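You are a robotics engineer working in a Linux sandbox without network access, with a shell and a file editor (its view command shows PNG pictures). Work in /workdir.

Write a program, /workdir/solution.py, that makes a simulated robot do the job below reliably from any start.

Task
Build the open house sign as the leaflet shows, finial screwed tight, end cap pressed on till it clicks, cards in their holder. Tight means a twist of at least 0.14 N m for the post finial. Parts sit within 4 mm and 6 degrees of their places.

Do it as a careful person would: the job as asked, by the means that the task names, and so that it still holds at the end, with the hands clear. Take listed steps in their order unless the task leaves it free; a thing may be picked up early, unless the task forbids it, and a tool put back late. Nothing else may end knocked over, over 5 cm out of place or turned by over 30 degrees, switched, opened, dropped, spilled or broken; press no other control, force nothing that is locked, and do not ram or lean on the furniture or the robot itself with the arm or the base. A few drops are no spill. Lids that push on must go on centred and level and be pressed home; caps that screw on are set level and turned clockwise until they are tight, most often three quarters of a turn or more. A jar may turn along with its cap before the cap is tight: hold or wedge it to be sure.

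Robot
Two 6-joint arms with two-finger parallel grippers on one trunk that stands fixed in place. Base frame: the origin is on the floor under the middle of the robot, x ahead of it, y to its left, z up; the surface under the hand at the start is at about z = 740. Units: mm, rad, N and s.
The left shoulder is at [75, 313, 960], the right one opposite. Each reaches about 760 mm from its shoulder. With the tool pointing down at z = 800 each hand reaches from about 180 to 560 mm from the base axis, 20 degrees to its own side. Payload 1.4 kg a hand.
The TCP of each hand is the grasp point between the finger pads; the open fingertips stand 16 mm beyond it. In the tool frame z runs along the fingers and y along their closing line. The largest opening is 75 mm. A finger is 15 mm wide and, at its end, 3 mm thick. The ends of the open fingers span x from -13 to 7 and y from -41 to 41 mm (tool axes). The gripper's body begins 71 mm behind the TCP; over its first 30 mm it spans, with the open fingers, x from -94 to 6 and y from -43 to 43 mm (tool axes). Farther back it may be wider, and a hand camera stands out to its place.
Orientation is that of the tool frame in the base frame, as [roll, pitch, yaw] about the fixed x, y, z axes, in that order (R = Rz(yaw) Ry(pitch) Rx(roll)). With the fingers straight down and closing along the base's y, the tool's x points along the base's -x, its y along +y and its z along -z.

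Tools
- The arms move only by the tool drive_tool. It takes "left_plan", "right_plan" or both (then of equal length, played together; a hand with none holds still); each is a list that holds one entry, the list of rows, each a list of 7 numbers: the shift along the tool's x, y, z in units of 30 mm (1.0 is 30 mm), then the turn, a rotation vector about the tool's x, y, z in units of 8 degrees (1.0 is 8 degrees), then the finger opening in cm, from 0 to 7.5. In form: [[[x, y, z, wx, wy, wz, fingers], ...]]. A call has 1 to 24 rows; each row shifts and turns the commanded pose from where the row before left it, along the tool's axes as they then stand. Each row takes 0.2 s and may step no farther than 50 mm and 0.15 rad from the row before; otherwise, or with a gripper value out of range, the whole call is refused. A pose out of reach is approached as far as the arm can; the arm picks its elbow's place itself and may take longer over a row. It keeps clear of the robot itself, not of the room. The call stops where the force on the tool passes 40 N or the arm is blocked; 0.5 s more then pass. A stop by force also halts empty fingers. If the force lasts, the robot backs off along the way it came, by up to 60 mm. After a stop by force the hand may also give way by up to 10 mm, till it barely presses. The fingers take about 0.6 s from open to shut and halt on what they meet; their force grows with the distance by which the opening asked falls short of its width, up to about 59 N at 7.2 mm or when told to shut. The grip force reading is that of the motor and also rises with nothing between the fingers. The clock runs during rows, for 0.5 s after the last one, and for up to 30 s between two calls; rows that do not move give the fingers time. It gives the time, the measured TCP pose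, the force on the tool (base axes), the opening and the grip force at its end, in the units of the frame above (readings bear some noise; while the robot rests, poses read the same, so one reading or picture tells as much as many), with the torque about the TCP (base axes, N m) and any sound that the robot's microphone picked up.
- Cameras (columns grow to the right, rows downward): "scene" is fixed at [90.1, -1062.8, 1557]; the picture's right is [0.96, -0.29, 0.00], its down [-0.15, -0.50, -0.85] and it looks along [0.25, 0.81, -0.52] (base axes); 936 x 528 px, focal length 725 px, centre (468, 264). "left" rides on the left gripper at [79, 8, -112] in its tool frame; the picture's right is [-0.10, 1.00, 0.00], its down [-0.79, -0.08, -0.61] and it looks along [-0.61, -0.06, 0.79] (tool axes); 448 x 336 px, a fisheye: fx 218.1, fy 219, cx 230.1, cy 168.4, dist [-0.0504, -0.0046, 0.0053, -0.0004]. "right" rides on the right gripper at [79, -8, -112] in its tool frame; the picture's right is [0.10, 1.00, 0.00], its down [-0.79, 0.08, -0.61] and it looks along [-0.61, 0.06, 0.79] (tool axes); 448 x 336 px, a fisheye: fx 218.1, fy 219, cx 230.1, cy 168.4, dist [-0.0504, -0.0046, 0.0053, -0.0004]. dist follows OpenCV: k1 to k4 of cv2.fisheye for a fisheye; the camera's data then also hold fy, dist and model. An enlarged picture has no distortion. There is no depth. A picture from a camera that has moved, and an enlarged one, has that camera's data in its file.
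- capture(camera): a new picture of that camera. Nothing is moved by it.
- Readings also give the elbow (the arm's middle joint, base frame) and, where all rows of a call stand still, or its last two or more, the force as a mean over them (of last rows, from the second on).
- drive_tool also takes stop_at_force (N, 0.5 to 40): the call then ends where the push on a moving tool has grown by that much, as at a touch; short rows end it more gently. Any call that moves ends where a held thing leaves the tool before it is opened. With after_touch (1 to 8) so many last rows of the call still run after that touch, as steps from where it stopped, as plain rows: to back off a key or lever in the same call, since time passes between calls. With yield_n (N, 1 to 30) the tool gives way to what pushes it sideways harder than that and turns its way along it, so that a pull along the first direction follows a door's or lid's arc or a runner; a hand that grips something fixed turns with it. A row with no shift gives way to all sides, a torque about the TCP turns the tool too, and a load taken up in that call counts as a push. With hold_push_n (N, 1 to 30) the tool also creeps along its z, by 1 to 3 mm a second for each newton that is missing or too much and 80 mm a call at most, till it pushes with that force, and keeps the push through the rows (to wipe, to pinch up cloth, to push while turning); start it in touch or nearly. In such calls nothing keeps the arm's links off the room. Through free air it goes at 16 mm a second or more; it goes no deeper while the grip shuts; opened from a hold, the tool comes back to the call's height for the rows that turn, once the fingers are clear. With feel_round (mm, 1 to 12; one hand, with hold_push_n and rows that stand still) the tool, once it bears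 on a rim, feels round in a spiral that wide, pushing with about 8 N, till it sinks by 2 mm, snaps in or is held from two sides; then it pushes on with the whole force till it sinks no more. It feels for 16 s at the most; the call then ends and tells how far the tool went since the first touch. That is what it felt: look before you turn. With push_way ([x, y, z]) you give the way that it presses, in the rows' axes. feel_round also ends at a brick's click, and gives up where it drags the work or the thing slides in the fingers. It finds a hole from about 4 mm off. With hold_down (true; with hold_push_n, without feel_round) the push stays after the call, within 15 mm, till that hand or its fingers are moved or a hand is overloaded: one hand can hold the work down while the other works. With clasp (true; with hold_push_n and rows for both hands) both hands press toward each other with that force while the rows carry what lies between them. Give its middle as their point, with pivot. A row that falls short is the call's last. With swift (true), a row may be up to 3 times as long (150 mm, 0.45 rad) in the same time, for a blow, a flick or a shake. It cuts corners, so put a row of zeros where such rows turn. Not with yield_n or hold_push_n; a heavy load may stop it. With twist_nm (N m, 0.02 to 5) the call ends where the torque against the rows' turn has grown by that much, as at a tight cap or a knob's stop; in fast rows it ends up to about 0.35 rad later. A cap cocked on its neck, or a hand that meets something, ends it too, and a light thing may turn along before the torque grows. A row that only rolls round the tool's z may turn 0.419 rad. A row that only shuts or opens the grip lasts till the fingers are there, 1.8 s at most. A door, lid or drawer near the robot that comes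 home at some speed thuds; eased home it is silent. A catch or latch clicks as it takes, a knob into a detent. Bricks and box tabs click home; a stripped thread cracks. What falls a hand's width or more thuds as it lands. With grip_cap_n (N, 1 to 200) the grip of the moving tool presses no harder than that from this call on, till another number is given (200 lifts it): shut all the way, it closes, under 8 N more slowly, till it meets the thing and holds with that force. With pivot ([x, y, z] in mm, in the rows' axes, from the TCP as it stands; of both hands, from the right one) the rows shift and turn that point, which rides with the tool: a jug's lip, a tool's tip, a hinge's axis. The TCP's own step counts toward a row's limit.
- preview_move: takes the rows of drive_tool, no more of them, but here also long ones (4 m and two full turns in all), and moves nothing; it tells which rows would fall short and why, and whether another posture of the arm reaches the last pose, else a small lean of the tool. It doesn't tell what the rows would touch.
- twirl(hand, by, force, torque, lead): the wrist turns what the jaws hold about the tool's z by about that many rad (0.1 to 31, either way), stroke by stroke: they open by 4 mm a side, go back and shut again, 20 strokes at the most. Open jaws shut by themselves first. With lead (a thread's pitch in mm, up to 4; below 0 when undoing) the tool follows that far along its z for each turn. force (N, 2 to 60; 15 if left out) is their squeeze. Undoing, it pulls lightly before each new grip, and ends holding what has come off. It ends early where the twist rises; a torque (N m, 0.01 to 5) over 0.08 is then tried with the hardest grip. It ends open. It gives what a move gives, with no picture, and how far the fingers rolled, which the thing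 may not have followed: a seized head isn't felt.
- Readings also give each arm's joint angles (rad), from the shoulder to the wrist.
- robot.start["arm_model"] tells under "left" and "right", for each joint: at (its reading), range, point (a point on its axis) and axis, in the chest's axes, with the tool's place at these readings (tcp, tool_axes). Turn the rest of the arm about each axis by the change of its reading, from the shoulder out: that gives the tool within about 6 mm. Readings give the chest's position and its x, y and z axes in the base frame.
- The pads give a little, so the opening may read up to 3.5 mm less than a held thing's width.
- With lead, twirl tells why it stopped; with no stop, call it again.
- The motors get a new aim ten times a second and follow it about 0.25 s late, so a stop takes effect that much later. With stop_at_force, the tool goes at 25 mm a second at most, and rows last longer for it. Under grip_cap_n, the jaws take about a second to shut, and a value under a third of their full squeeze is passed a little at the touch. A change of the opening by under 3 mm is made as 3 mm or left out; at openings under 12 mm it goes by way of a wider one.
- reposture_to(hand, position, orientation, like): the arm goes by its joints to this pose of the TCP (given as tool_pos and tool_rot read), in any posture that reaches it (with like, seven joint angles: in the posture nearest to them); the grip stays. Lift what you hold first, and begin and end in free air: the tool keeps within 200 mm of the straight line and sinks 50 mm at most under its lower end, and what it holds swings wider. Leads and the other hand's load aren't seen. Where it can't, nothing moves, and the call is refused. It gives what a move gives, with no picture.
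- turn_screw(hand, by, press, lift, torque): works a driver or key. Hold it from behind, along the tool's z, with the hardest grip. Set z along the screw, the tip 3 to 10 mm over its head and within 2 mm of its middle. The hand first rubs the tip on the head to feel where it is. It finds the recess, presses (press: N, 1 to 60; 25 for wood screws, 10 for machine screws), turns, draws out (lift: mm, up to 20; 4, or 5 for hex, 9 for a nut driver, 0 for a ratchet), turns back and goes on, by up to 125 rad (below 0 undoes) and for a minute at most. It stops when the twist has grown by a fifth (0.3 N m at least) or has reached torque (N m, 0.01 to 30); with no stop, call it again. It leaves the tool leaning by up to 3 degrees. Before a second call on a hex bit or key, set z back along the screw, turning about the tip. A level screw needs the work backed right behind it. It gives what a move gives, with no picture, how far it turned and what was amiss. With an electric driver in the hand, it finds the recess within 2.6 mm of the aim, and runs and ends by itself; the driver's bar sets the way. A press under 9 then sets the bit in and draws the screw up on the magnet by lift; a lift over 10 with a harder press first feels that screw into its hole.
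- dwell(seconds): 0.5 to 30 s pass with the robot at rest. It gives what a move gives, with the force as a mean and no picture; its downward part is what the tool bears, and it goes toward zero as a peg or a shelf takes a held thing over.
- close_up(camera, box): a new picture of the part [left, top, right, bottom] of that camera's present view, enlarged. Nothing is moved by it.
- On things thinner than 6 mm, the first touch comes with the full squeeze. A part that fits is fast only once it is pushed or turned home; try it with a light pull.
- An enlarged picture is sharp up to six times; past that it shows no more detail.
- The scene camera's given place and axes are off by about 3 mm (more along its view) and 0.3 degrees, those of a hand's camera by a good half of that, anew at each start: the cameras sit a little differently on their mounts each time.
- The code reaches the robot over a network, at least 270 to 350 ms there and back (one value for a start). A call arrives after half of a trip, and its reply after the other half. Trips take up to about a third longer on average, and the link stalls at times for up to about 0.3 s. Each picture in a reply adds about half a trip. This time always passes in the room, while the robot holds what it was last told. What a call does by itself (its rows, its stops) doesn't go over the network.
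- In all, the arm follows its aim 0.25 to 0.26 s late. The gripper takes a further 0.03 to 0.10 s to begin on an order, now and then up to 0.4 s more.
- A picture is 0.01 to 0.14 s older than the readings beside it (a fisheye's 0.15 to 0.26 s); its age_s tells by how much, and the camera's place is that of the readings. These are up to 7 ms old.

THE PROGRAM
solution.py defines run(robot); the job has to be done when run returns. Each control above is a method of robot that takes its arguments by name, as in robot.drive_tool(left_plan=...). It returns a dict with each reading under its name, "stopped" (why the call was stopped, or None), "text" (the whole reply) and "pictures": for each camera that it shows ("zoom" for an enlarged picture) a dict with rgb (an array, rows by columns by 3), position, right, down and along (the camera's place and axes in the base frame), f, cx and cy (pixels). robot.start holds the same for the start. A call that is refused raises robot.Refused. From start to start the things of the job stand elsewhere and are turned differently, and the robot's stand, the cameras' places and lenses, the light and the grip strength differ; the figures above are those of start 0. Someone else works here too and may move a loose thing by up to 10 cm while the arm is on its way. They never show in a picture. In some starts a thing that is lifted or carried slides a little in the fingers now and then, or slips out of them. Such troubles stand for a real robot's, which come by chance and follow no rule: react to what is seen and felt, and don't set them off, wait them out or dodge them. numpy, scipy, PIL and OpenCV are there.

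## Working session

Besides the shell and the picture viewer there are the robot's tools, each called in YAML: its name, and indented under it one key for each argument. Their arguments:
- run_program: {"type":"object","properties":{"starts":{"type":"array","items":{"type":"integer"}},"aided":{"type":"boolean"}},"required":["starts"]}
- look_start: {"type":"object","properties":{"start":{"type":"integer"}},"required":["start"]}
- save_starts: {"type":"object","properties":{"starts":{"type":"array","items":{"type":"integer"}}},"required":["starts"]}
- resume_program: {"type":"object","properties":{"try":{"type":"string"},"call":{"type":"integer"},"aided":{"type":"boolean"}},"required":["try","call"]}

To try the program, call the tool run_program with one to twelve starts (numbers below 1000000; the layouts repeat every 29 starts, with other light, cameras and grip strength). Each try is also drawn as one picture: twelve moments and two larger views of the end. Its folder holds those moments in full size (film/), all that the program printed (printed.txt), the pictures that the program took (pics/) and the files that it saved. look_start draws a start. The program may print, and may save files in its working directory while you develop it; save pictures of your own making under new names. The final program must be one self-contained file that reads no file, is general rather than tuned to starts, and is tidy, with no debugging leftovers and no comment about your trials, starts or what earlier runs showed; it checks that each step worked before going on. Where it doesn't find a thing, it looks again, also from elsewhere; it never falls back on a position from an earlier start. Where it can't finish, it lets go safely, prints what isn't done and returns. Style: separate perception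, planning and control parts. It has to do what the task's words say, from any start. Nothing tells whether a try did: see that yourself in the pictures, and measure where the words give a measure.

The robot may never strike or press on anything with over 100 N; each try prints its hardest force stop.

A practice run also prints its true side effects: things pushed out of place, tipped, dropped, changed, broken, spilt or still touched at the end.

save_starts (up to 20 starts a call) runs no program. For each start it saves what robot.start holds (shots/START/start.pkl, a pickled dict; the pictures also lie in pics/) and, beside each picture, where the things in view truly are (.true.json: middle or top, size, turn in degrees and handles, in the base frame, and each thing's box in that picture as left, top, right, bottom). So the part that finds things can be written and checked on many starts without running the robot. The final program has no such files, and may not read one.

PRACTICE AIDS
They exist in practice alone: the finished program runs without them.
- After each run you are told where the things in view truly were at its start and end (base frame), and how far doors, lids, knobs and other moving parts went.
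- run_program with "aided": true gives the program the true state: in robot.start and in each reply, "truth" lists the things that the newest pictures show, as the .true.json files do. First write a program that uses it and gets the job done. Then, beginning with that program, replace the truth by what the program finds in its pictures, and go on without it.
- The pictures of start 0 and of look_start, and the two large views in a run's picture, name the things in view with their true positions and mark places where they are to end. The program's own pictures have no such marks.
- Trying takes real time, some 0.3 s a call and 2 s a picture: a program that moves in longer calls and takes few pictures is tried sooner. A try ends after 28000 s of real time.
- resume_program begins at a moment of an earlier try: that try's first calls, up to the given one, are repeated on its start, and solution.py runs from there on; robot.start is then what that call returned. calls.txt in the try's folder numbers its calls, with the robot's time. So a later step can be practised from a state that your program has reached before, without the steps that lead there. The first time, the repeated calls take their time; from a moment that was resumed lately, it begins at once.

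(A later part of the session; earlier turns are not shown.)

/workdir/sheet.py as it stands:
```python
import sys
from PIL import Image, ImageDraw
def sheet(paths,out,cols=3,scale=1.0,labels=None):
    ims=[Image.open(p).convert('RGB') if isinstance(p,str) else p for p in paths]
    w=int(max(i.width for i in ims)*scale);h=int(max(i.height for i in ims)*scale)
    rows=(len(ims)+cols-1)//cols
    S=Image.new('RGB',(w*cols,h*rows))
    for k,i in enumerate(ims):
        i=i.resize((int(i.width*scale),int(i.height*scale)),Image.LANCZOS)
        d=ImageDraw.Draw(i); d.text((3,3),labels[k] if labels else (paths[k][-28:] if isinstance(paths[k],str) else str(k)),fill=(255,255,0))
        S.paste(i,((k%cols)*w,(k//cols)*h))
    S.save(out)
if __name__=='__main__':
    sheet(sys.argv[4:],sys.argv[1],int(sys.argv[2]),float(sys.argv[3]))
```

```bash
cd /workdir && sed -n 400,760p src/70_job.py
```

```text
            before, reached = reached, glide.press_to(min(reached + 12, goal + 1), *efforts[0])
            if not glide.asked - 2 < reached < goal - 1:
                if (reached := self.look_under_load(name, glide)[0]) > goal - 1.2:
                    return glide.relax()
                glide.asked = reached - 5
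                efforts = efforts[int(reached < before + 3):]
        raise Trouble(f"the {name} doesn't go home")

    def slide_home(self, name, glide, goal):
        """Slides a part that has no stop to the goal, from either side, and a little past it, as shakes move it back."""
        if glide.depth < goal - 14:
            self.push_home(name, glide, goal - 9)
        for count in range(7):
            miss = goal + 0.7 - self.look_under_load(name, glide)[0]
            if abs(miss) < 0.7 + 0.1 * count:
                break
            glide.press_to(glide.asked + 0.8 * miss, 0, count // 4)
        glide.relax()

    def on_way_in(self, name, depth):
        part = PARTS[name]
        return self.belief[part.host] @ shifted(part.seat, (depth - part.travel) * part.way + part.lift * Z)

    def place(self, name, side, move):
        part, belief = PARTS[name], self.belief
        belief.reframe(name, belief[name] @ inv(move.part) @ belief[part.host] @ part.seat)
        way, goal = belief[part.host][:3, :3] @ part.way, part.travel - part.spare
        tools = [self.on_way_in(name, depth) @ inv(belief.local[name]) for depth in (-STANDOFF, goal / 2, goal)]
        tools.append(tools[-1] @ pose(-APPROACH * Z))
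        self.make_room(side, tools)
        self.travel(side, self.hands.joints_for(side, tools[0]))
        mouth = apply(belief[part.host] @ part.seat, part.noses[0]) - way * (part.travel + 4)
        self.watch(side, mouth + 12 * circle(5) @ rot(swing(Z, way)).T, tools, way)
        checkpoint(self, name + " lined up")
        glide = Glide(self.hands, side, name, functools.partial(self.on_way_in, name), part.noses[0])
        self.look_at_joint(name, glide)
        if not np.isfinite(self.routes(name).places(side, self.grasp_in(side), slack=3.5)[0].cost):
            raise Trouble(f"the {name} has turned too far in the hand")
        for glide.nose in np.array(part.noses, float):
            mouth = norm(glide.nose - part.noses[0])
            for station in (mouth / 2.5, mouth - STANDOFF) if mouth else ():
                self.push_home(name, glide, station)
            self.enter(name, glide, mouth)
        self.seat(name, glide, 0.73 * goal)

    def seat(self, name, glide, safe_depth=-np.inf):
        """Brings a part that has entered home, lets go of it and looks whether it stays.

        If it sticks, it is kept in the hand unless it is past the safe depth.
        """
        def leave():
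            trace("released at", *np.divide(self.off_seat(name), (1, 1, DEG)))
            short = 0 if part.spare else part.travel - glide.depth
            self.belief.put(name, shifted(part.seat, -short * part.way), spread(2, 1), part.host)

        part, bring = PARTS[name], {"panel": self.slide_home, "cap": self.press_on, "finial": self.set_on}
        try:
            bring.get(name, self.push_home)(name, glide, part.travel - part.spare)
        except Trouble:
            if glide.depth > safe_depth:
                leave()
            raise
        leave()
        self.let_go(glide.side)
        self.inspect([name], (None, glide.side, OTHER[glide.side]))

    def inspect(self, names, resting_hands=(*SIDES, "left")):
        """Looks for parts on the sign, from one viewpoint after another; what isn't seen there has to be sought."""
        self.allow_play()
        for side in resting_hands:
            middles = np.array([apply(self.belief[name], PARTS[name].shape.middle) for name in names])
            if side:
                self.watch(side, (middles[:, None] + 20 * (circle(5) + Z)).reshape(-1, 3), [self.belief[side]], Z)
            views = self.views_of(middles.mean(0), "left", np.clip(max(PARTS[name].shape.radius for name in names), 60, 110))
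            self.check_sign(views)
            slides = {name: np.abs(PARTS[name].way @ PARTS[name].seat[:3, :3]) * PARTS[name].travel / 12 for name in names}
            names = [name for name in names if not self.eyes.follow(views, [name], [PLAY[name], spread(4 + slides[name], 3)])]
            trace("SIGN", {name: f"{self.off_seat(name)[0]:.1f}/{self.off_seat(name)[1]:.1f}" for name in slides}, sign_truth())
            if not names:
                return
        self.belief.hang(names[-1], None)
        raise Trouble(f"the {names[-1]} isn't seen on the sign")

    def review(self, *more):
        if names := [name for name in self.built if name in SHIFTING + more]:
            self.inspect(names)

    def reseat(self, name):
        """Takes hold again of a part that is off its seat."""
        belief = self.belief
        self.reseats[name] += 1
        move = plan_regrasp(name, {side: arm for side, arm in belief.arms.items() if not belief.load(side)}, belief.poses())
        trace("MOVE", name, "reseat", move.side, move.cost, *np.divide(self.off_seat(name), (1, 1, DEG)))
        if np.isfinite(move.cost):
            tools = move.part @ move.grasp.tools @ pose(np.outer((0, -APPROACH), Z))
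            self.make_room(move.side, tools)
            self.watch(move.side, tools[0, :3, 3] + 30 * circle(5), tools, Z)
        self.come_up_to_sign(name, move)
        self.close_on(name, move.side, move.grasp)
        belief.reframe(name, belief[PARTS[name].host] @ PARTS[name].seat)
        self.seat(name, Glide(self.hands, move.side, name, functools.partial(self.on_way_in, name), PARTS[name].noses[-1]))

    def press_on(self, name, glide, goal):
        """Presses a part on till it clicks, while the other hand holds the post and pushes back."""
        belief, hands, side, other = self.belief, self.hands, glide.side, OTHER[glide.side]
        glide.relax()
        self.hold_post(plan_brace({other: belief.arms[other]}, belief.poses(), glide.point, glide.way))
        hands.grip(side, 0)
        at_ease = dict(hands.aim)
        bends = {side: glide.push(1), other: -hands.bends(other, belief[other][:3, 3]) @ glide.way}
        for force in (8, 16, *range(22, 70, 5)):
            hands.drive({hand: at_ease[hand] + np.linspace(force - 4, force, 4)[:, None] * bends[hand] for hand in SIDES})
            trace("cap", force, glide.depth, glide.miss(glide.depth), [hands.reply[f"{hand}_contact_force"] for hand in SIDES])
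            if hands.clicked or max(norm(hands.reply[f"{hand}_contact_force"]) for hand in SIDES) > 34:
                break
        hands.relax(*SIDES)
        self.allow_play()
        self.look_at_joint(name, glide, pressing=True)
        self.let_go(other)
        if not hands.clicked:
            raise Trouble(f"the {name} doesn't click")

    def set_on(self, name, glide, goal):
        glide.press_to(glide.depth + 3, 3, 1)
        self.look_at_joint(name, glide)
        glide.relax()

    def tighten(self, name):
        """Turns a part clockwise, stroke by stroke, till it is down on its host and withstands the twist.

        It breaks off if the strokes shake the panel out of its place.
        """
        belief, hands, part = self.belief, self.hands, PARTS[name]
        move, stroke = plan_stroke(name, belief.arms, belief.poses())
        if not stroke:
            raise Trouble(f"no hand can turn the {name}")
        side, angles = move.side, np.linspace(0, stroke, int(stroke / (7 * DEG)) + 2)
        trace("stroke", side, move.cost, stroke / DEG, move.grasp.tools[0][2])
        turns = (inv(belief[part.host] @ part.seat) @ move.part)[:3, :3] @ axis_turns(2, -angles)

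        def height():
            return (belief.local[name] - part.seat)[2, 3]

        def tools():
            return belief[part.host] @ part.seat @ pose(height() * Z, turns) @ move.grasp.tools[0]

        def track():
            """The joints for a stroke that keeps the post leaning as it does, so that it won't fall back when let go."""
            lean = belief["base"][:3, 0]
            give = belief.arms[side].compliance(hands.joints_for(side, tools()), belief[name][:3, 3]) @ lean
            return hands.joints_for(side, shifted(tools(), np.linspace(0.4, 1, len(angles))[:, None] * (0.7 * lean + 0.6 * give)))

        def look():
            self.allow_play()
            belief.loosen(name, spread((0, 0, 0.5), 0))
            self.check_sign(self.views_of(belief[name][:3, 3], side) + self.eyes.close_ups("panel", belief["panel"], 1))
            trace("height", height(), [f"{self.off_seat(each)[0]:.1f}" for each in SHIFTING if each in self.built], sign_truth())

        self.park(OTHER[side])
        self.watch(side, belief[name][:3, 3] + 25 * circle(5), [*tools()[::4], *tools()[::4] @ pose(-APPROACH * Z)], Z)
        self.come_up(name, move, look)
        for order in (1, -1):  # an idle stroke shows how the arm errs along it
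            hands.go(side, track()[::order])
            look()
        withstood, panel_sat = 0, self.sits("panel")
        for count in range(1, int(MOST_TURNS * 2 * np.pi / stroke)):
            nearly_down = height() < 1.3 * PITCH
            squeeze, pace, twist = (19, 0.3, TWIST) if nearly_down else (14, 1, 3 * TWIST)
            hands.grip(side, 0, squeeze)
            q = track()
            stop = hands.drive({side: q[1:] + hands.lead(side, np.diff(q, axis=0))}, pace, twist_nm=twist)
            reached = norm(q - belief.q[side]).argmin()
            withstood = withstood + 1 if nearly_down and "torque" in stop and angles[reached] < 35 * DEG else 0
            trace("turn", count, angles[reached] / DEG, withstood, stop[25:60])
            self.tight = withstood == 3
            if self.tight:
                return self.let_go(side)
            hands.grip(side, move.gap)
            hands.go(side, q[reached::-1])
            belief.local[name] = shifted(belief.local[name], -PITCH * angles[reached] / (2 * np.pi) * Z * (not nearly_down))
            if count % 3 == 0:
                look()
                if panel_sat and not withstood and abs(self.off_seat("panel")[0]) > 3:
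                    return self.let_go(side)
        raise Trouble(f"the {name} doesn't get tight")

    # ---- the course of the job

    def routes(self, name, slack=0.0):
        return Routes(name, self.belief.arms, self.belief.poses(), slack=slack)

    def grasp_in(self, side):
        return Grasps(inv(self.belief.load(side)[1])[None], np.array([self.belief.gap[side] + 1]), np.zeros(1))

    def make_move(self, name, routes_with):
        """Makes the next move along routes, if need be with narrower margins, and tells its kind."""
        side = self.belief.parent[name]
        for each in SIDES:
            if each != side and self.belief.load(each):
                self.lay_down(each)
        for slack in (0.0, 2.0):
            routes = routes_with(slack)
            move = routes.next_move(side, self.grasp_in(side)) if side else routes.first_move()
            if np.isfinite(move.cost):
                break
        else:
            move = routes.any_set_down(side, self.grasp_in(side)) if side else routes.best_shove()
        trace("MOVE", name, move.kind, side or move.side, move.cost, slack or "", "staging" * isinstance(routes, Staging))
        if not np.isfinite(move.cost):
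            raise Trouble(f"no way is found to bring the {name} to its place")
        if side:
            {"place": self.place, "hand over": self.hand_over, "set down": self.set_down}[move.kind](name, side, move)
        else:
            {"take": self.take, "shove": self.shove}[move.kind](name, move)
        checkpoint(self, name + " " + move.kind)
        return move.kind

    def install(self, name):
        """Does one step of the leaflet."""
        for _ in range(MOVES):
            if not self.is_engaged(name) and name in self.belief.parent.values():
                raise Trouble(f"the {name} is out of its seat, with other parts on it")
            if self.belief.parent[name] not in SIDES:
                self.belief.hang(name, PARTS[name].host if self.is_engaged(name) else None)
            if self.sits(name):
                break
            if self.is_engaged(name):
                self.reseat(name)
            else:
                self.make_move(name, functools.partial(self.routes, name))
        else:
            raise Trouble(f"the {name} doesn't get to its place")
        trace("PLACED", name, *np.divide(self.off_seat(name), (1, 1, DEG)))
        if name == "finial":
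            self.tighten(name)
        if name not in ("arm", "panel", "holder"):
            self.review()
        checkpoint(self, name + " installed")

    def stage(self, name, base):
        """Moves a part to a better spot if the sign would shut it in, or the base run into it on its way to a pose."""
        def later(slack):
            poses = self.belief.poses()
            return Routes(name, self.belief.arms, foreseen(poses, base, name), surroundings(poses, name), slack)

        def staging(slack):
            return Staging(later(slack), self.belief.poses())

        for _ in range(MOVES):
            if not self.belief.parent[name] and name not in in_way_of_base(self.belief.poses(), base):
                cost = later(0).first_move().cost
                if cost < 18 or np.isfinite(cost) and cost < staging(0).first_move().cost + 4:
                    return
            if self.make_move(name, staging) == "set down":
                return

    def come_clear(self):
        """Gets both hands into free air, the empty one first."""
        for side in sorted(SIDES, key=lambda each: bool(self.belief.load(each))):
            load = self.belief.load(side)
            if load and self.has_lost(load[0], side):
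                self.belief.forget(load[0])
            elif not load and self.belief.gap[side] > self.hands.opening[side] + 3:
                self.let_go(side)
            self.retreat(side)

    def attempt(self, action, name, *arguments):
        """Does something with a part, after a mishap first looking round. True if nothing has gone wrong."""
        try:
            if self.upset or not {"base", name} <= {*self.belief.local}:
                self.come_clear()
                if missing := {"base", name} & {*self.survey([name])}:
                    raise Trouble(f"the {missing.pop()} isn't found")
            self.upset = False
            action(name, *arguments)
        except Trouble as trouble:
            trace("TROUBLE", trouble)
            print(f"At the {name}: {trouble}.")
            self.upset = True
            if self.last_goal:
                self.belief.arms[self.last_goal[0]].shunned.append(self.last_goal[1])
        else:
            for arm in self.belief.arms.values():
                arm.shunned.clear()
        self.last_goal = None
        return not self.upset

    def complete(self, name):
        """Does a step, and puts right what comes undone of the earlier ones meanwhile. True if the step is done."""
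        attempts = {**dict.fromkeys(self.built[1:], 3), name: ATTEMPTS}
        while undone := [each for each, left in attempts.items() if left and not self.is_done(each)]:
            attempts[undone[0]] -= 1
            if not self.attempt(self.install, undone[0]):
                with contextlib.suppress(Trouble):
                    self.come_clear()
                    self.review(undone[0])
                    holding = self.belief.parent.get(undone[0])
                    if holding in SIDES and PARTS[undone[0]].steady and attempts[undone[0]] % 2:
                        self.lay_down(holding)
        return self.is_done(name)

    def bring_near(self, name, goal):
        for _ in range(2):
            if not alike(goal, self.belief[name], 7, 2.2):
                self.slide_base(goal)

    def clear_the_way(self, base):
        for name in STEPS[2:]:
            if PARTS[name].steady and name in self.belief.local:
                any(self.attempt(self.stage, name, base) for _ in range(2))

    def build(self):
        """Goes through the leaflet's steps in their order, till one can't be done."""
        if not self.belief.poses():
            with contextlib.suppress(Trouble):
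                for side in SIDES:
                    self.hands.renew_aim(side)
                for side in SIDES:
                    self.park(side)
                self.survey(SOUGHT, 3)
        trace("SURVEYED", [n + off_truth(n, T)[3:] for n, T in self.belief.poses().items()])
        checkpoint(self, "surveyed")
        if not any(self.attempt(lambda name: None, "base") for _ in range(3)):
            return
        base = plan_base(self.belief.arms, self.belief.poses())
        stays = alike(base, self.belief["base"], 0.1, 0.1)
        trace("BASE", difference(base, self.belief["base"])[[0, 1, 5]] / (1, 1, DEG))
        for name in STEPS:
            if name not in DEV.get("todo", STEPS) or self.is_done(name): continue
            if name in ("post", "peg"):
                self.clear_the_way(self.belief["base"] if stays else base)
            if name == "peg" and not stays:
                any(self.attempt(self.bring_near, "base", base) for _ in range(2))
            if not self.complete(name):
                return

    def stand_down(self):
        """Lays down whatever is still held, and takes the hands away."""
        with contextlib.suppress(Trouble):
            self.come_clear()
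        for side in sorted(SIDES, key=lambda each: bool(self.belief.load(each))):
            with contextlib.suppress(Trouble):
                if self.belief.load(side):
                    self.lay_down(side)
            with contextlib.suppress(Trouble):
                self.travel(side, PARKED[side])


def run(robot):
    worker = Worker(robot)
    worker.build()
    worker.stand_down()
    undone = [name for name in STEPS if not worker.is_done(name)]
    print(f"Not done: {', '.join(undone)}." if undone else "The sign is built.")
```

```bash
cd /workdir && cat src/15_parts.py; cat dev.py; cat tr.sh
```

```text
# ======================================================================================
# Models: the parts of the sign
# ======================================================================================
# A part's frame is as in the finished sign: x along the sign's arm, z up.

TABLE_TOP = 740.0
UPRIGHT, ON_SIDE, ON_END, INVERTED = np.eye(3), rot(X * np.pi / 2), rot(-Y * np.pi / 2), rot(X * np.pi)


@dataclass
class Part:
    """A part's looks, where it may be pinched, and how it joins its host."""

    shape: Shape
    paint: int                 # the colour by which it is found
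    symmetry: int              # turns about z that leave it the same
    rests: tuple = (UPRIGHT,)  # ways to stand or lie, the usual one first
    pinches: tuple = ()        # (middle, closing line, width, cost)
    host: str = None
    seat: np.ndarray = None    # its pose in the host's frame
    way: np.ndarray = None     # the way in, in the host's frame
    travel: float = 0.0        # from the first touch to the seat
    noses: tuple = ((0, 0, 0),)  # the points of the part that enter, one after the other
    corner: tuple = None       # from the nose to a corner, if it is to enter corner first
    inset: tuple = (3.5,) * 3  # that corner is set this far inside the mouth
    hollow: bool = False       # the nose goes round its host, not into it
    steady: tuple = (0,)       # the costs of setting it down in the first of these ways
    bite: float = 4.0          # this deep in a mouth, it is surely in
    spare: float = 0.0         # it may be let go this far short of the seat
    lift: float = 0.0          # on its way in it rides this far above the seat
    yaws: tuple = (0, 360)     # the range of degrees by which it may be turned in its usual rest
    footing: float = 0.0       # it stands only in the rack, this far above the table

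    @property
    def round(self):
        return self.symmetry > 2

    @property
    def turns(self):
        return pose(axes=rot(np.arange(self.symmetry)[:, None] * Z * 2 * np.pi / self.symmetry))


def make_parts():
    base = Shape().block((-130, -65, 0), (130, 65, 22), BROWN, 3, [((-109.7, -52.7, 17), (-10.3, -25.3, 22))])
    base.block((-108, 2, 18), (-62, 48, 56), WHITE, 3, [((-99.3, 10.7, 18), (-70.7, 39.3, 56))])
    base.sticker((5, -49, 22.5), (115, -31, 22.5), LABEL, Z)
    rack = Shape().block((-80, -65, 0), (80, 65, 18), TAN, 1, [((-70.4, -53.2, 4), (21.3, -38.3, 18))])
    rack.hole((57.5, -30, 18), Z, 4.5)
    leaflet = Shape().wedge([(x, y, z) for x in (-210, 210) for y, z in ((-97, 1), (-95, 0), (50, 265), (52, 264))], WHITE)
    leaflet.solid(np.array([(side * x, y, z) for side in (-1, 1) for x, y, z in ((208, -94, 0), (190, 45, 240), (190, 96, 0))], float), ANY)
    post = Shape().block((-14, -14, 0), (14, 14, 200), WHITE, 1.5, [((-14, -8.25, 150.2), (14, 8.25, 172.5))])
    post.rod(pose(), [(2.9, 200), (2.9, 210), (2, 211)], BRASS)
    arm = Shape().block((-56, -8, -28), (186, 8, 0), WHITE, 1, [((43, -2.85, -8), (130, 2.85, 0)),
                                                               ((-56, -8, -28), (0, 8, -22))])
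    arm.hole((-39.5, 0, 0), Z, 4.1).rod(pose((186, 0, -14), ON_END.T), [(5, 0), (5, 8.6), (3.6, 10)], BRASS)
    arm.line(np.array([-56.0, -8, -22]), np.array([-56.0, 8, -22]), -X, -Z, 1)
    for side in (-Y, Y):
        arm.line(8 * side + (-56, 0, -22), 8 * side + (0, 0, -22), side, -Z, 1)
    arm.edges = arm.edges[arm.distance(arm.edges[:, :3]) < 0.5]
    peg = Shape().rod(pose(), [(2.7, 0), (3.85, 1.3), (3.85, 26)], BRASS).rod(pose(), [(8, 26), (8, 38), (6, 40)], BRASS)
    panel = Shape().block((-65, -2.5, 0), (65, 2.5, 79), TEAL, 0.5)
    for x in (-52, 52):
        panel.block((x - 5, -12.3, 85.7), (x + 5, 12.3, 122.7), BRASS, 1, [((x - 5, -9.15, 88.8), (x + 5, 9.15, 119.7))])
        panel.solid(corners((x - 4, -2.5, 79), (x + 4, 2.5, 85.7)), BRASS)
    cap = Shape().rod(pose(), [(15, 0), (15, 11.5)], BLACK).dome((0, 0, 11.5), (15, 15, 7.5), BLACK)
    cap.edges = cap.edges[cap.edges[:, 2] < 1]
    rider = Shape().block((-42, -2.5, 0), (42, 2.5, 32), RED, 1)
    finial = Shape().rod(pose(), [(16, 0), (16, 11)], WHITE, 0.3).dome((0, 0, 27), (15, 15, 15), WHITE)
    finial.hole((0, 0, 0), -Z, 3.3)
    holder = Shape().block((-49, -13, 0), (49, 13, 28), TAN, 1, [((-45.5, -7.5, 4), (45.5, 7.5, 28))])
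    cards = Shape().block((-44.5, -6.5, 0), (44.5, 6.5, 51), WHITE, 1)
    return {
        "base": Part(base, BROWN, 1),
        "rack": Part(rack, TAN, 1),
        "leaflet": Part(leaflet, ANY, 1, yaws=(-150, -30)),
        "post": Part(post, WHITE, 2, (ON_END, ON_SIDE),
                     [((0, 0, z), line, 28, abs(z - 90) / 20) for z in (25, 80, 100, 120, 140, 185) for line in (X, Y)]
                     + [((0, 0, 160), Y, 28, 3.5)],
                     "base", pose((-85, 25, 12)), -Z, 44, corner=(14, 14, 0)),
        "arm": Part(arm, WHITE, 1, (UPRIGHT, ON_SIDE, ON_SIDE.T, INVERTED),
                    [((x, 0, -14), line, width, abs(x - 55) / 30) for x in (20, 45, 70, 95, 120, 145, 170)
                     for line, width in ((Y, 16), (Z, 28))],
                    "post", pose((14, 0, 172.3)), -X, 56, [(-56, 0, -11)], (0, 8, 11)),
        "peg": Part(peg, BRASS, 24, (UPRIGHT, rot(X * 81 * DEG), INVERTED),
                    [((x, 0, 33 + abs(x) / 2), Y, 16, abs(x) / 2) for x in (-2, 0, 2)] + [((0, 0, 8), Y, 7.7, 1)],
                    "arm", pose((-39.5, 0, -26)), -Z, 26, steady=(5, 0), spare=10),
        "panel": Part(panel, TEAL, 1, (UPRIGHT, rot(X * 83.5 * DEG), rot(-X * 83.5 * DEG)),
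                      [((x, 0, z), Y, width, cost) for x in (-52, 52)
                       for z, width, cost in ((106, 24.6, 0), (68, 5, 0.6), (40, 5, 1.5), (15, 5, 2.5))]
                      + [((x, y, 104.2), Z, 37, 12) for x in (-52, 52) for y in (-11.5, 11.5)]
                      + [((x, 0, 106), X, 10, 0.5) for x in (-52, 52)] + [((0, 0, 67), Y, 5, 0)],
                      "arm", pose((86.5, 0, -119.7)), -X, 156.5, [(-57, 0, 104.2), (47, 0, 104.2)], (0, 8, 14),
                      hollow=True, steady=(), lift=1.4, yaws=(-180, 0), footing=4),
        "cap": Part(cap, BLACK, 24, (UPRIGHT, ON_SIDE, INVERTED), [((0, 0, 8), Y, 30, 0), ((0, 0, 10), Y, 30, 0.2)],
                    "arm", pose((186, 0, -14), ON_END.T), -X, 10, bite=-1),
        "rider": Part(rider, RED, 1, (UPRIGHT, ON_SIDE, ON_SIDE.T),
                      [((x, 0, 22), Y, 5, abs(x) / 60) for x in (-32, -16, 0, 16, 32)]
                      + [((x, y, 16), Z, 32, 2) for x in (-25, 25) for y in (-4, 4)],
                      "arm", pose((86.5, 0, -8)), -Z, 8, corner=(42, 2.5, 0), inset=(0, 2.5, 0),
                      steady=(), yaws=(-180, 0), footing=8),
        "finial": Part(finial, WHITE, 24, (rot(X * 93 * DEG), UPRIGHT), [((0, 0, 9), Y, 32, 0), ((0, 0, 28), Y, 30, 2)],
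                       "post", pose((0, 0, 200)), -Z, 11, steady=(1, 0), bite=-1),
        "holder": Part(holder, TAN, 2, (UPRIGHT, ON_SIDE, INVERTED),
                       [((x, 0, 16), Y, 26, abs(x) / 60) for x in (-36, -18, 0, 18, 36)]
                       + [((x, 0, 14), Z, 28, 1) for x in (-36, 0, 36)]
                       + [((x, y, 28), Y, 5.5, 12) for x in (-20, 20) for y in (-10.25, 10.25)],
                       "base", pose((-60, -39, 17)), -Z, 5, corner=(49, 13, 0), bite=2.5),
        "cards": Part(cards, WHITE, 2, (UPRIGHT, ON_SIDE),
                      [((x, 0, 38), Y, 13, abs(x) / 60) for x in (-32, -16, 0, 16, 32)]
                      + [((x, 0, 25.5), Z, 51, 6) for x in (-25, 25)],
                      "holder", pose((0, 0, 4)), -Z, 24, corner=(44.5, 6.5, 0)),
    }


PARTS = make_parts()
# How far each part may shift and turn in its seat, in its own axes.
PLAY = {"post": spread(0.2, 0.6), "arm": spread((1, 0.2, 0.2), 0.6), "peg": spread(0.2, 1),
        "panel": spread((2.5, 2, 0.2), (1.2, 0.2, 0.6)), "cap": spread(0.1, 0.3), "rider": spread((1, 0.2, 0.2), (3, 0.3, 0.3)),
        "finial": spread(0.1, 0.3), "holder": spread(0.4, 0.4), "cards": spread(0.6, (2, 0.3, 0.7))}
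# Patches with print or an opening, which tell apart poses that have the same outline.
MARKS = {"post": [((x, -12, 146), (x, 12, 177)) for x in (-14, 14)],
         "arm": [((45, -6, 0), (128, 6, 0)), ((-47, -6, 0), (-32, 6, 0))],
         "rider": [((-36, y, 17), (36, y, 28)) for y in (-2.5, 2.5)],
         "holder": [((-43, -11, 28), (43, 11, 28))],
         "cards": [((-38, y, 29), (38, y, 46)) for y in (-6.5, 6.5)],
         "cap": []}
RACK_SLOTS = {"panel": pose((0, 41.5, 4)), "rider": pose((-26, 0, 8))}
TABLE = (Shape().solid(corners((-400, -1500, 0), (1500, 1500, TABLE_TOP)), GREEN), pose())


def twins_of(name):
    """The motions that leave a part's bulk where it is, whatever becomes of its details."""
    part = PARTS[name]
    bulk = np.vstack(list(itertools.compress(part.shape.hulls, np.equal(part.shape.paints, part.paint))))
    size, middle = np.ptp(bulk, axis=0), (bulk.min(0) + bulk.max(0)) / 2
    return [turned(pose(), turn.as_rotvec(), middle) for turn in Rotation.create_group("C2" if part.round else "O", "X")
            if np.abs(np.abs(turn.apply(size)) - size).max() < 3]


def resting(name, rest):
    """The pose of a part that rests on the table with its middle over the origin."""
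    shape = PARTS[name].shape
    floor = TABLE_TOP + PARTS[name].footing * (rest is UPRIGHT)
    return pose((floor - ((shape.vertices - shape.middle) @ rest[2]).min()) * Z, rest) @ pose(-shape.middle)


# ---- development only
import pickle, time, os, traceback
np.set_printoptions(precision=2, suppress=True, linewidth=200)
LIMIT = 4200
DEV = dict(log=None, n=0, calls=0, pics=0, t0=time.time(), truth={}, robot=None)
def trace(*a):
    if DEV['log'] is None: DEV['log'] = open('trace.txt', 'w')
    print('%d %.0fs' % (DEV['calls'], time.time() - DEV['t0']), *[round(float(x), 2) if isinstance(x, (float, np.floating)) else x for x in a], file=DEV['log'], flush=True)
def overlay(belief, view, names):
    im = np.ascontiguousarray(view.picture.rgb.astype('u1')); poses = belief.poses()
    for n in names:
        p = Probes(view.picture, PARTS[n].shape, belief.relative(n, view.camera)[0], view.things(belief, poses, n), spread(0, 0), 260)
        if p.count:
            for u, v in zip(p.pixels, Match([p], [np.eye(6)]).pull(np.zeros(p.count))[0]):
                cv2.circle(im, tuple(int(x) for x in u * 16), 10, (0, 255, 0) if v > .35 else (255, 0, 255), -1, cv2.LINE_AA, 4)
    if im.shape[1] > 448: im = cv2.resize(im[:, 204:732], (448, 448), interpolation=cv2.INTER_AREA)
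    return np.pad(im, ((0, 448 - len(im)), (0, 0), (0, 0)))
def trace_fit(belief, s, views, names):
    if not views or DEV.get('quiet'): return
    DEV['n'] += 1; n = names[0]; c = views[0].camera; m = PARTS[n].shape.middle
    a, b = belief.relative(n, c)[0], s.belief.relative(n, c)[0]
    trace('fit#%d' % DEV['n'], n + '+' * (len(names) - 1), 'n%d f%d w%d moved %.1fmm %.1fdeg' % (s.expected, 100 * s.found, 100 * s.weakest, norm(apply(a, m) - apply(b, m)), norm(difference(a, b)[3:]) / DEG))
    if n != 'base' or s.found < .45 or DEV.get('all'):
        show = set(names) | {k for k in s.belief.poses() if k == 'base' or s.belief.parent[k] in PARTS}
        cv2.imwrite('f%03d.jpg' % DEV['n'], np.hstack([overlay(s.belief, v, show) for v in views])[..., ::-1])
def checkpoint(w, tag):
    keep = {k: v for k, v in vars(w).items() if k not in ('belief', 'eyes', 'hands', 'last_hold')}
    b = dict(vars(w.belief)); b['arms'] = {s: a.flaws for s, a in b['arms'].items()}
    pickle.dump((keep, b, w.eyes.tones, {k: getattr(w.hands, k) for k in ('aim', 'opening', 'droop')}, {**DEV['start']}), open('cp_%d.pkl' % DEV['calls'], 'wb'))
    trace('checkpoint', tag)
def restore(cls, robot, path):
    keep, b, tones, h, start = pickle.load(open(path, 'rb')); robot.start = DEV['start'] = start
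    w = cls(robot); vars(w).update(keep); w.eyes.tones = tones; vars(w.hands).update(h)
    for s, f in b.pop('arms').items(): w.belief.arms[s].flaws = f
    vars(w.belief).update(b); DEV['calls'] = int(path.split('_')[-1][:-4]); return w
NAMES = {'sign base': 'base', 'sign parts rack': 'rack', 'sign post': 'post', 'sign arm': 'arm', 'brass locking peg': 'peg', 'hanging sign panel': 'panel', 'rider strip': 'rider', 'card holder': 'holder', 'sales card pack': 'cards', 'arm end cap': 'cap', 'post finial': 'finial', 'sign leaflet': 'leaflet'}
def true_pose(t):
    n = NAMES[t['name']]; T = pose(np.r_[t['centre'][:2], 0], rot(Z * t['yaw'] * DEG)) @ resting(n, PARTS[n].rests[0])
    if n in ('panel', 'rider'): T[2, 3] = t['foot_top_z'][0]
    return T
def off_truth(n, at):
    if n not in DEV['truth']: return ''
    T = true_pose(DEV['truth'][n]); m = PARTS[n].shape.middle
    return 'off %.0fmm %.0fdeg' % (norm(apply(at, m) - DEV['truth'][n]['centre']), min(norm(difference(at @ u, T)[3:]) for u in PARTS[n].turns) / DEG)
def sign_truth():
    t = DEV['truth']; out = []
    if 'base' not in t: return ''
    x = rot(Z * t['base']['yaw'] * DEG)[:, 0]
    for a, b, d in (('post', 'base', -85), ('arm', 'post', 84), ('panel', 'arm', 16.5), ('rider', 'arm', 16.5)):
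        if a in t and b in t and norm(np.subtract(t[a]['centre'], t[b]['centre'])[:2] - d * x[:2]) < 60: out.append('%s%+.1f' % (a[:2], np.subtract(t[a]['centre'], t[b]['centre']) @ x - d) + ('z%d' % t[a]['centre'][2] if a == 'rider' else ''))
    return 'true ' + ' '.join(out)
class Spy:
    def __init__(s, robot): s.r = robot; s.start = DEV['start'] = robot.start; s.Refused = robot.Refused; s.note(robot.start)
    def note(s, r):
        for t in r.get('truth', []):
            if t['name'] in NAMES: DEV['truth'][NAMES[t['name']]] = t
    def __getattr__(s, name):
        def f(**k):
            if time.time() - DEV['t0'] > LIMIT: raise SystemExit('time limit')
            try: r = getattr(s.r, name)(**k)
            except s.Refused as e: trace('REFUSED', name, e); raise
            DEV['calls'] += 1; s.note(r)
            if 'chest axes' in r['text']:
                extra = r['text'].split('chest axes')[-1].split('\n')[1:]
                if extra: trace('TEXT', name, ' | '.join(extra)[:330])
            return r
        return f
#!/bin/bash
# tr.sh run [pattern]   (exact run name, else prefix; env F first field, W width, T tail, A/B = awk from/to patterns)
p=/workdir/runs/${1%/}; if [ -d $p ]; then ds=$p; else ds=$(ls -dv $p*); fi
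for d in $ds; do [ "$ds" != $p ] && echo "== ${d##*_}"
awk -v a="${A:-.}" -v b="${B:-^$}" '$0~a{f=1} f{print} f&&$0~b{exit}' $d/trace.txt | grep -E "${2:-.}" | cut -d' ' -f${F:-3}- | sed -E 's/([0-9]\.[0-9])[0-9]/\1/g; s/ +/ /g; s/\[ /[/g; s/ \]/]/g; s/-?\b0\.0?([] ])/0\1/g' | cut -c1-${W:-150} | tail -${T:-1000}; done 2>&1 | head -${H:-120}
```

```bash
cd /workdir && F=1 W=130 H=90 A="MOVE holder" ./tr.sh 043_start12 "MOVE|TROUBLE|FIND holder|twins holder|holder n|ENTERED|PLACED|SIGN|gap" ; python3 sheet.py v/a.png 2 0.6 runs/043_start12/f398.jpg runs/043_start12/f403.jpg runs/043_start12/f416.jpg runs/043_start12/f428.jpg
```

```text
1078 2718s MOVE holder take right 14.5 
1081 2725s fit#379 holder n162 f65 w42 moved 1.0mm 0.2deg
1086 2729s fit#381 holder n164 f62 w48 moved 0.6mm 0.1deg
1088 2732s gap 25.2 26.0
1093 2740s fit#383 holder n244 f66 w52 moved 1.3mm 0.4deg
1093 2741s MOVE holder hand over right 12.7 
1096 2750s TROUBLE a move was stopped: stopped in row 6 (right hand): the held thing left the tool; the commanded pose is now the 
1104 2760s SIGN {'arm': '-0.4/1.6', 'panel': '-0.1/0.2', 'rider': '-0.1/0.5'} true po+1.0 ar+1.0 pa-2.5 ri-0.5z929
1114 2780s twins holder ['52+0', '50+0', '79+0', '82+4', '85+0', '75+0', '75+0', '83+0']
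1114 2780s fit#393 holder n54 f82 w51 moved 0.0mm 0.0deg
1116 2783s twins holder ['87+0', '86+0', '78+0', '74+4', '80+0', '50+0', '51+0', '79+0']
1116 2783s fit#394 holder n78 f86 w53 moved 0.0mm 0.0deg
1118 2785s twins holder ['79+0', '81+0', '53+0', '54+4', '85+0', '77+0', '74+0', '84+0']
1118 2785s fit#395 holder n75 f85 w52 moved 0.0mm 0.0deg
1118 2785s FIND holder 0 0.7 off 2mm 90deg
1120 2792s MOVE holder take right 16.1 
1123 2800s fit#398 holder n129 f74 w55 moved 2.4mm 0.6deg
1128 2804s fit#400 holder n122 f71 w54 moved 0.6mm 0.3deg
1132 2808s gap 27.0 28.0
1136 2814s fit#402 holder n161 f77 w59 moved 0.8mm 0.6deg
1136 2815s MOVE holder hand over right 13.2 
1143 2840s fit#403 holder n231 f51 w28 moved 0.8mm 0.4deg
1149 2850s fit#404 holder n230 f57 w29 moved 1.9mm 0.2deg
1151 2853s gap 25.2 26.0
1157 2862s fit#406 holder n288 f54 w29 moved 0.7mm 0.7deg
1157 2862s MOVE holder place left 3.9 
1164 2881s fit#408 holder n342 f52 w31 moved 0.8mm 0.2deg
1171 2892s fit#410 holder n345 f56 w30 moved 0.2mm 0.3deg
1179 2927s fit#412 holder n305 f50 w30 moved 0.1mm 0.2deg
1179 2927s ENTERED holder 0
1184 2938s fit#414 holder n308 f51 w30 moved 0.1mm 0.2deg
1191 2950s fit#416 holder n327 f54 w31 moved 0.1mm 0.2deg
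1191 2950s SIGN {'holder': '-0.1/0.6'} true po+1.0 ar+1.0 pa-2.5 ri-0.5z929
1191 2950s PLACED holder 0 0.5 0.7
1191 2950s MOVE cards take left 6.8 
1202 2964s gap 12.6 13
1206 2969s MOVE cards place left 4.9 
1362 3387s TROUBLE the cards doesn't go in
1369 3402s SIGN {'arm': '0.3/1.8', 'panel': '0.3/0.4', 'rider': '0.1/0.6'} true po+1.0 ar+1.0 pa-1.5 ri+0.5z929
1378 3421s MOVE cards place left 8.0 
1522 3786s TROUBLE the cards doesn't go in
1530 3802s SIGN {'arm': '0.8/1.3', 'panel': '0.1/0.3', 'rider': '0.0/0.6'} true po+1.0 ar+2.0 pa-2.5 ri-0.5z929
1555 3842s MOVE cards take left 7.8 
1566 3857s gap 12.6 13
1570 3863s MOVE cards place left 3.5 
```

View /workdir/v/a.png

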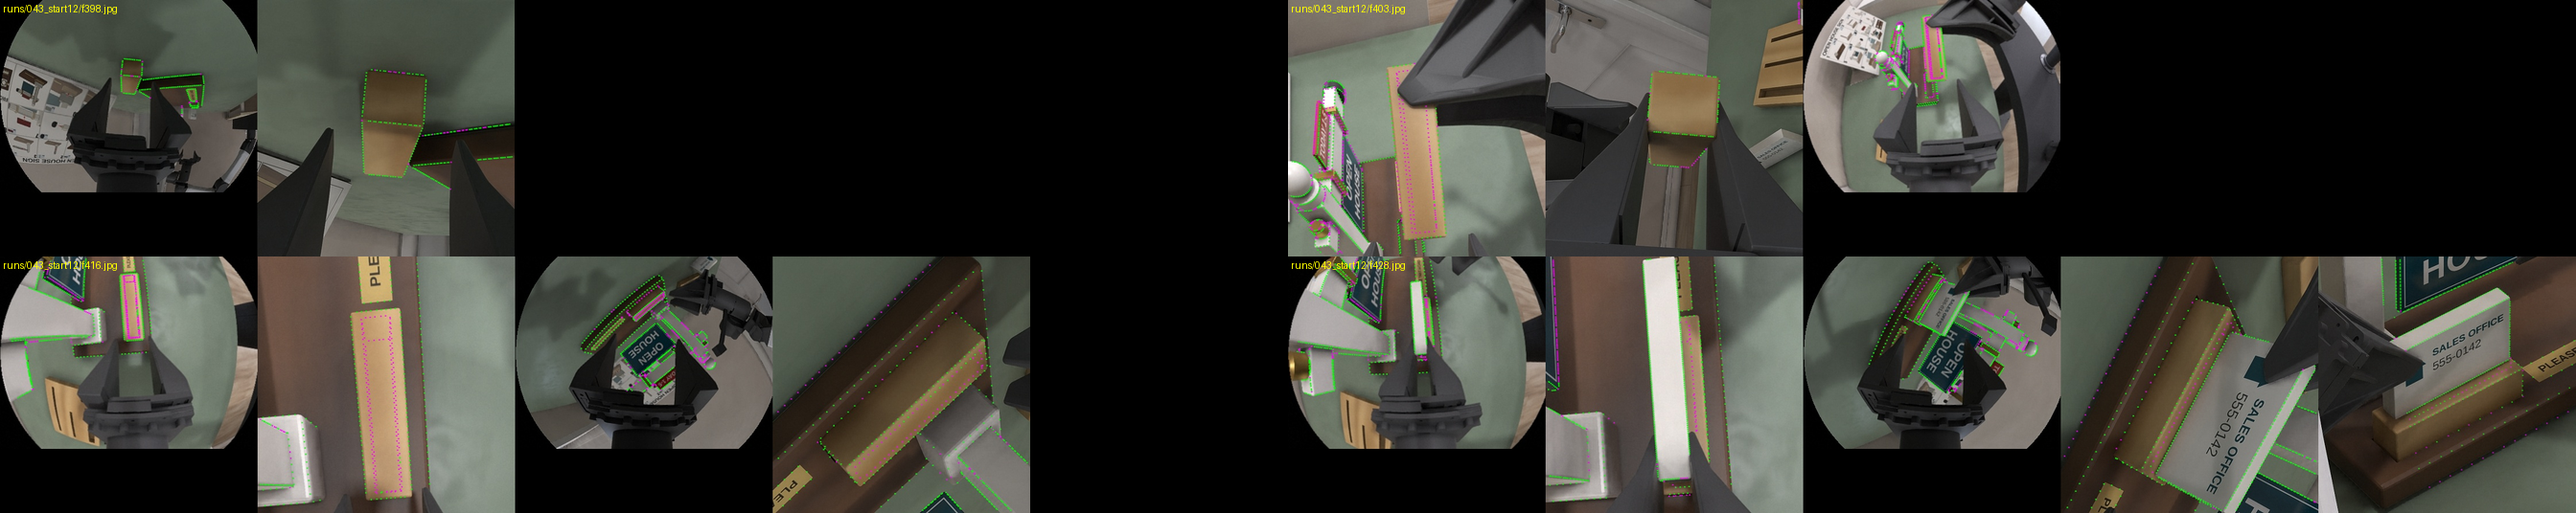

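```bash
cd /workdir && cat exp/cp.py; cat exp/t26.py | head -30; cat go.sh mk.sh; cat exp/r1.py; ls runs | tail -30 | tr '\n' ' '; df -h . | tail -1
```

```text
import sys,pickle,glob,re,os; sys.path.insert(0,'/workdir')
import solution as S
from solution import *
class R0:
    class Refused(Exception): pass
def load(run,call):
    return restore(Worker,R0(),f'/workdir/runs/{run}/cp_{call}.pkl')
import json
from PIL import Image
def pic(run,call):
    calls=[int(l.split()[0]) for l in open(f'/workdir/runs/{run}/calls.txt') if 'capture' in l or 'close_up' in l]
    fs=sorted(glob.glob(f'/workdir/runs/{run}/pics/*.png'),key=lambda f:int(os.path.basename(f).split('_')[0]))
    f=fs[len(fs)-len(calls)+calls.index(call)]
    return {**json.load(open(f[:-3]+'json')),'rgb':np.array(Image.open(f).convert('RGB'))}
def show(B,views,names,out='/workdir/v/a.png',sc=.6):
    cv2.imwrite(out,cv2.resize(np.hstack([overlay(B,v,names) for v in views])[...,::-1],None,fx=sc,fy=sc,interpolation=cv2.INTER_AREA))
def views_at(w,run,call,cams):
    return [w.eyes.view_of(c,Picture(pic(run,call+k),np.median(w.eyes.tones[c],0))) for k,c in enumerate(cams)]
from cp import *
from t7 import draw,scene,save
S.trace=lambda *a:None
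def cps(run): return [(int(l.split()[0]),l.split(None,3)[3].strip()) for l in open(f'/workdir/runs/{run}/trace.txt') if ' checkpoint ' in l]
if __name__=='__main__':
    c=cps('040_start1')
    for k,t in c[:1]+c[-1:]: b=load('040_start1',k).belief['base']; print(t,b[:2,3],np.arctan2(b[1,0],b[0,0])/DEG)
    for name in ('finial','cap','peg'):
      for d in sorted(glob.glob('/workdir/runs/039*')+glob.glob('/workdir/runs/040*')):
        run=os.path.basename(d); L=open(d+'/trace.txt').read().split('\n')
        for i,l in enumerate(L):
            if l.endswith(f'checkpoint {name} take'):
                B=load(run,l.split()[0]).belief; h=np.array(L[i-1].split('[')[1][:-1].split(),float); g=[m for m in L[i-6:i] if ' gap ' in m][-1].split()[3:]
                plan=inv(screw(h*(1,1,1,DEG,DEG,DEG)))@B.local[name]; mid=[p[0] for p in PARTS[name].pinches if p[2]==float(g[1])][name=='peg']
                print(name[0],'%.0f:%.1f/%.0f'%(apply(plan,mid)[2],float(g[0])-float(g[1]),norm(h[3:])),end=' | ')
      print()
    print(cps('040_start7')[-2:],cps('040_start5')[-2:],len(HAND_SKIN))
#!/bin/bash
# go.sh [checkpoint] [todo...]
cd /workdir; cp=${1:-}; shift
{ [ -n "$cp" ] && [ "$cp" != - ] && echo "CP='/workdir/runs/$cp.pkl'" || echo "CP=None"; [ -n "$1" ] && echo "TODO='$*'.split()" || echo "TODO=STEPS"; } > exp/cfg.py
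./mk.sh exp/cfg.py exp/r1.py
#!/bin/bash
cat /workdir/src/*.py /workdir/dev.py "$@" > /workdir/solution.py && python3 -m py_compile /workdir/solution.py
def begin(robot):
    w=Worker(Spy(robot))
    for h in SIDES: w.hands.renew_aim(h)
    for h in SIDES: w.park(h)
    w.survey(SOUGHT,3)
    return w
def layout(robot):
    import json,glob
    for k in range(29):
        for f in glob.glob(f'/workdir/shots/{k}/pics/*scene.true.json'):
            d=json.load(open(f)); d=d if isinstance(d,list) else d['things']
            if sum(t['centre']==u['centre'] for t in d for u in robot.start.get('truth',[]) if t['name']==u['name'] and t['name'] in NAMES)>5: return k
def drop_test(w,names):
    """Drops parts on purpose, to see whether they are found and taken again."""
    B=w.belief; rnd=np.random.default_rng(DEV['layout'])
    for n in names:
        def drop(n):
            while not B.parent[n]: w.make_move(n,functools.partial(w.routes,n))
            h=B.parent[n]
            for _ in range(300):
                spot=apply(B['base'],(rnd.uniform(-20,130),rnd.uniform(-110,-30),rnd.uniform(70,110)+(n=='panel')*40))
                T=turned(B[n],rnd.normal(size=3)*.5); T=shifted(T,spot-apply(T,PARTS[n].shape.middle))
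                q,room=B.arms[h].solve(T@inv(B.local[n]))
                if room>.1 and Space(w.obstacles(h)).of_arm(B.arms[h],q[None],WIDEST,B.load(h))[0]>8: break
            w.travel(h,q); trace('DROP',n); w.hands.grip(h,60); B.forget(n)
        def fetch(n):
            trace('FOUND',n,B[n][2],DEV['truth'][n]['foot_top_z'])
            while not B.parent[n]: w.make_move(n,functools.partial(w.routes,n))
            w.lay_down(B.parent[n])
        w.attempt(drop,n); trace('FETCHED',n,w.attempt(fetch,n) or w.attempt(fetch,n))
def run(robot):
    k=DEV['layout']=layout(robot); todo=TODO if ':' not in ' '.join(TODO) else STEPS
    for t in ' '.join(TODO).split('/'):
        if ':' in t and str(k) in t.split(':')[0].split(): todo=t.split(':')[1].split()
    try:
        if todo[0]=='drop': return drop_test(begin(robot),todo[1:])
        w=restore(Worker,Spy(robot),CP) if CP else Worker(Spy(robot))
        DEV['todo']=todo; w.build(); w.stand_down()
        w.eyes.whole('scene'); trace('END undone',[n for n in todo if not w.is_done(n)],sign_truth())
    except (Trouble,SystemExit) as e: trace('END',repr(e)); print(repr(e))
    except Exception as e: trace('END CRASH',repr(e),[(f.name,f.lineno) for f in traceback.extract_tb(e.__traceback__)[::-1][:6]])
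041_start7 042_start1 042_start7 043_start1 043_start10 043_start12 043_start13 043_start14 043_start2 043_start4 043_start5 043_start6 043_start7 043_start8 043_start9 mock0 mock1 mock10 mock11 mock12 mock13 mock14 mock2 mock3 mock4 mock5 mock6 mock7 mock8 mock9 /dev/vda        252G   19G   63G  23% /
```

```bash
cd /workdir && F=1 W=170 H=110 A="PLACED panel" ./tr.sh 043_start13 "MOVE|TROUBLE|FIND (rider|cap)|twins rider|rider n|ENTERED|PLACED|gap|NOWAY"
```

```text
507 1383s PLACED panel -1.3 1.2 0.2
507 1384s MOVE cap take right 9.8 
510 1390s TROUBLE the cap isn't where it should lie
530 1417s fit#190 rider n217 f77 w55 moved 0.1mm 0.0deg
544 1437s FIND cap 0 0.7 off 3mm 4deg
544 1440s MOVE cap take right 10.3 
554 1456s gap 28.3 30
557 1461s MOVE cap place right 4.7 
577 1501s ENTERED cap 0
610 1585s PLACED cap 0 1.1 0.6
616 1615s MOVE rider shove None inf 2.0 
616 1615s TROUBLE no way is found to bring the rider to its place
635 1648s fit#227 rider n217 f78 w55 moved 0.1mm 0.0deg
641 1670s MOVE rider shove None inf 2.0 
641 1670s TROUBLE no way is found to bring the rider to its place
658 1698s fit#239 rider n218 f78 w53 moved 0.1mm 0.0deg
664 1719s MOVE rider shove None inf 2.0 
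664 1719s TROUBLE no way is found to bring the rider to its place
680 1747s fit#251 rider n217 f78 w56 moved 0.1mm 0.0deg
686 1769s MOVE rider shove None inf 2.0 
686 1769s TROUBLE no way is found to bring the rider to its place
702 1796s fit#263 rider n218 f78 w55 moved 0.1mm 0.0deg
708 1817s MOVE rider take right 41.8 2.0 
711 1827s fit#268 rider n108 f57 w31 moved 2.1mm 0.3deg
716 1832s fit#270 rider n80 f55 w23 moved 1.8mm 0.1deg
718 1835s gap 4.1 5
722 1841s fit#272 rider n180 f63 w43 moved 0.4mm 0.5deg
722 1845s MOVE rider set down right 6.0 2.0 
727 1861s fit#274 rider n209 f72 w44 moved 1.0mm 0.4deg
736 1874s fit#276 rider n144 f38 w12 moved 4.3mm 1.3deg
736 1875s TROUBLE the rider isn't where it should lie
751 1894s fit#285 rider n299 f5 w4 moved 2.2mm 1.2deg
753 1902s fit#286 rider n208 f53 w7 moved 0.0mm 0.0deg
755 1904s fit#287 rider n133 f33 w7 moved 0.0mm 0.0deg
757 1906s fit#288 rider n164 f29 w11 moved 0.0mm 0.0deg
759 1907s fit#289 rider n164 f39 w6 moved 0.0mm 0.0deg
761 1909s fit#290 rider n188 f38 w4 moved 0.0mm 0.0deg
763 1911s fit#291 rider n208 f31 w22 moved 0.0mm 0.0deg
765 1912s fit#292 rider n266 f15 w7 moved 0.0mm 0.0deg
765 1912s FIND rider 0 0.3 off 199mm 134deg
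767 1919s fit#293 rider n228 f28 w22 moved 0.0mm 0.0deg
769 1921s fit#294 rider n261 f23 w11 moved 0.0mm 0.0deg
770 1922s twins rider ['40+0', '39+0', '41+0', '39+4']
770 1922s fit#295 rider n109 f38 w19 moved 0.0mm 0.0deg
771 1923s fit#296 rider n105 f30 w13 moved 0.0mm 0.0deg
771 1923s FIND rider 14 0.3 off 276mm 133deg
786 1946s fit#306 rider n288 f6 w5 moved 1.8mm 2.1deg
788 1954s fit#307 rider n203 f54 w6 moved 0.0mm 0.0deg
790 1956s fit#308 rider n178 f23 w4 moved 0.0mm 0.0deg
791 1957s fit#309 rider n81 f43 w15 moved 0.0mm 0.0deg
793 1959s fit#310 rider n194 f15 w3 moved 0.0mm 0.0deg
795 1961s fit#311 rider n255 f41 w9 moved 0.0mm 0.0deg
795 1961s FIND rider 0 0.3 off 321mm 148deg
797 1971s fit#312 rider n202 f29 w21 moved 0.0mm 0.0deg
799 1973s fit#313 rider n147 f25 w17 moved 0.0mm 0.0deg
799 1973s FIND rider 14 0.3 off 321mm 148deg
806 1984s fit#320 rider n331 f7 w4 moved 2.0mm 3.5deg
808 1993s twins rider ['63+0', '63+0', '63+0', '63+4']
808 1993s fit#321 rider n251 f63 w43 moved 0.0mm 0.0deg
810 1995s fit#322 rider n231 f16 w8 moved 0.0mm 0.0deg
812 1997s fit#323 rider n127 f37 w5 moved 0.0mm 0.0deg
812 1997s FIND rider 0 0.6 off 6mm 180deg
812 1997s MOVE rider take right 8.8 
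815 2001s fit#325 rider n205 f48 w34 moved 1.8mm 0.2deg
820 2006s fit#327 rider n166 f34 w16 moved 0.5mm 0.1deg
820 2006s TROUBLE the rider isn't where it should lie
840 2033s fit#336 rider n272 f55 w11 moved 4.2mm 0.5deg
842 2041s fit#337 rider n213 f52 w6 moved 0.0mm 0.0deg
844 2043s fit#338 rider n124 f39 w7 moved 0.0mm 0.0deg
846 2045s fit#339 rider n165 f27 w10 moved 0.0mm 0.0deg
848 2047s fit#340 rider n175 f37 w7 moved 0.0mm 0.0deg
850 2049s fit#341 rider n197 f36 w4 moved 0.0mm 0.0deg
852 2050s fit#342 rider n162 f30 w22 moved 0.0mm 0.0deg
854 2052s fit#343 rider n289 f22 w11 moved 0.0mm 0.0deg
854 2052s FIND rider 0 0.3 off 7mm 180deg
856 2060s fit#344 rider n272 f34 w25 moved 0.0mm 0.0deg
857 2062s fit#345 rider n128 f35 w16 moved 0.0mm 0.0deg
858 2063s twins rider ['37+0', '39+0', '39+0', '35+4']
858 2063s fit#346 rider n109 f39 w22 moved 0.0mm 0.0deg
860 2065s twins rider ['41+0', '40+0', '40+0', '41+4']
860 2065s fit#347 rider n281 f40 w19 moved 0.0mm 0.0deg
860 2065s FIND rider 14 0.3 off 275mm 177deg
875 2087s fit#357 rider n313 f37 w18 moved 1.3mm 0.3deg
877 2094s fit#358 rider n207 f52 w6 moved 0.0mm 0.0deg
879 2096s fit#359 rider n178 f23 w4 moved 0.0mm 0.0deg
880 2097s fit#360 rider n82 f41 w15 moved 0.0mm 0.0deg
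882 2099s fit#361 rider n196 f15 w2 moved 0.0mm 0.0deg
884 2101s fit#362 rider n251 f40 w7 moved 0.0mm 0.0deg
884 2101s FIND rider 0 0.3 off 5mm 180deg
886 2108s fit#363 rider n262 f22 w11 moved 0.0mm 0.0deg
888 2110s fit#364 rider n120 f29 w18 moved 0.0mm 0.0deg
888 2111s FIND rider 14 0.3 off 5mm 180deg
895 2122s fit#371 rider n387 f55 w37 moved 0.9mm 0.3deg
895 2136s MOVE rider take right 10.9 2.0 
898 2146s fit#373 rider n207 f45 w37 moved 0.9mm 0.1deg
903 2150s fit#375 rider n177 f33 w20 moved 0.4mm 0.1deg
903 2150s TROUBLE the rider isn't where it should lie
```

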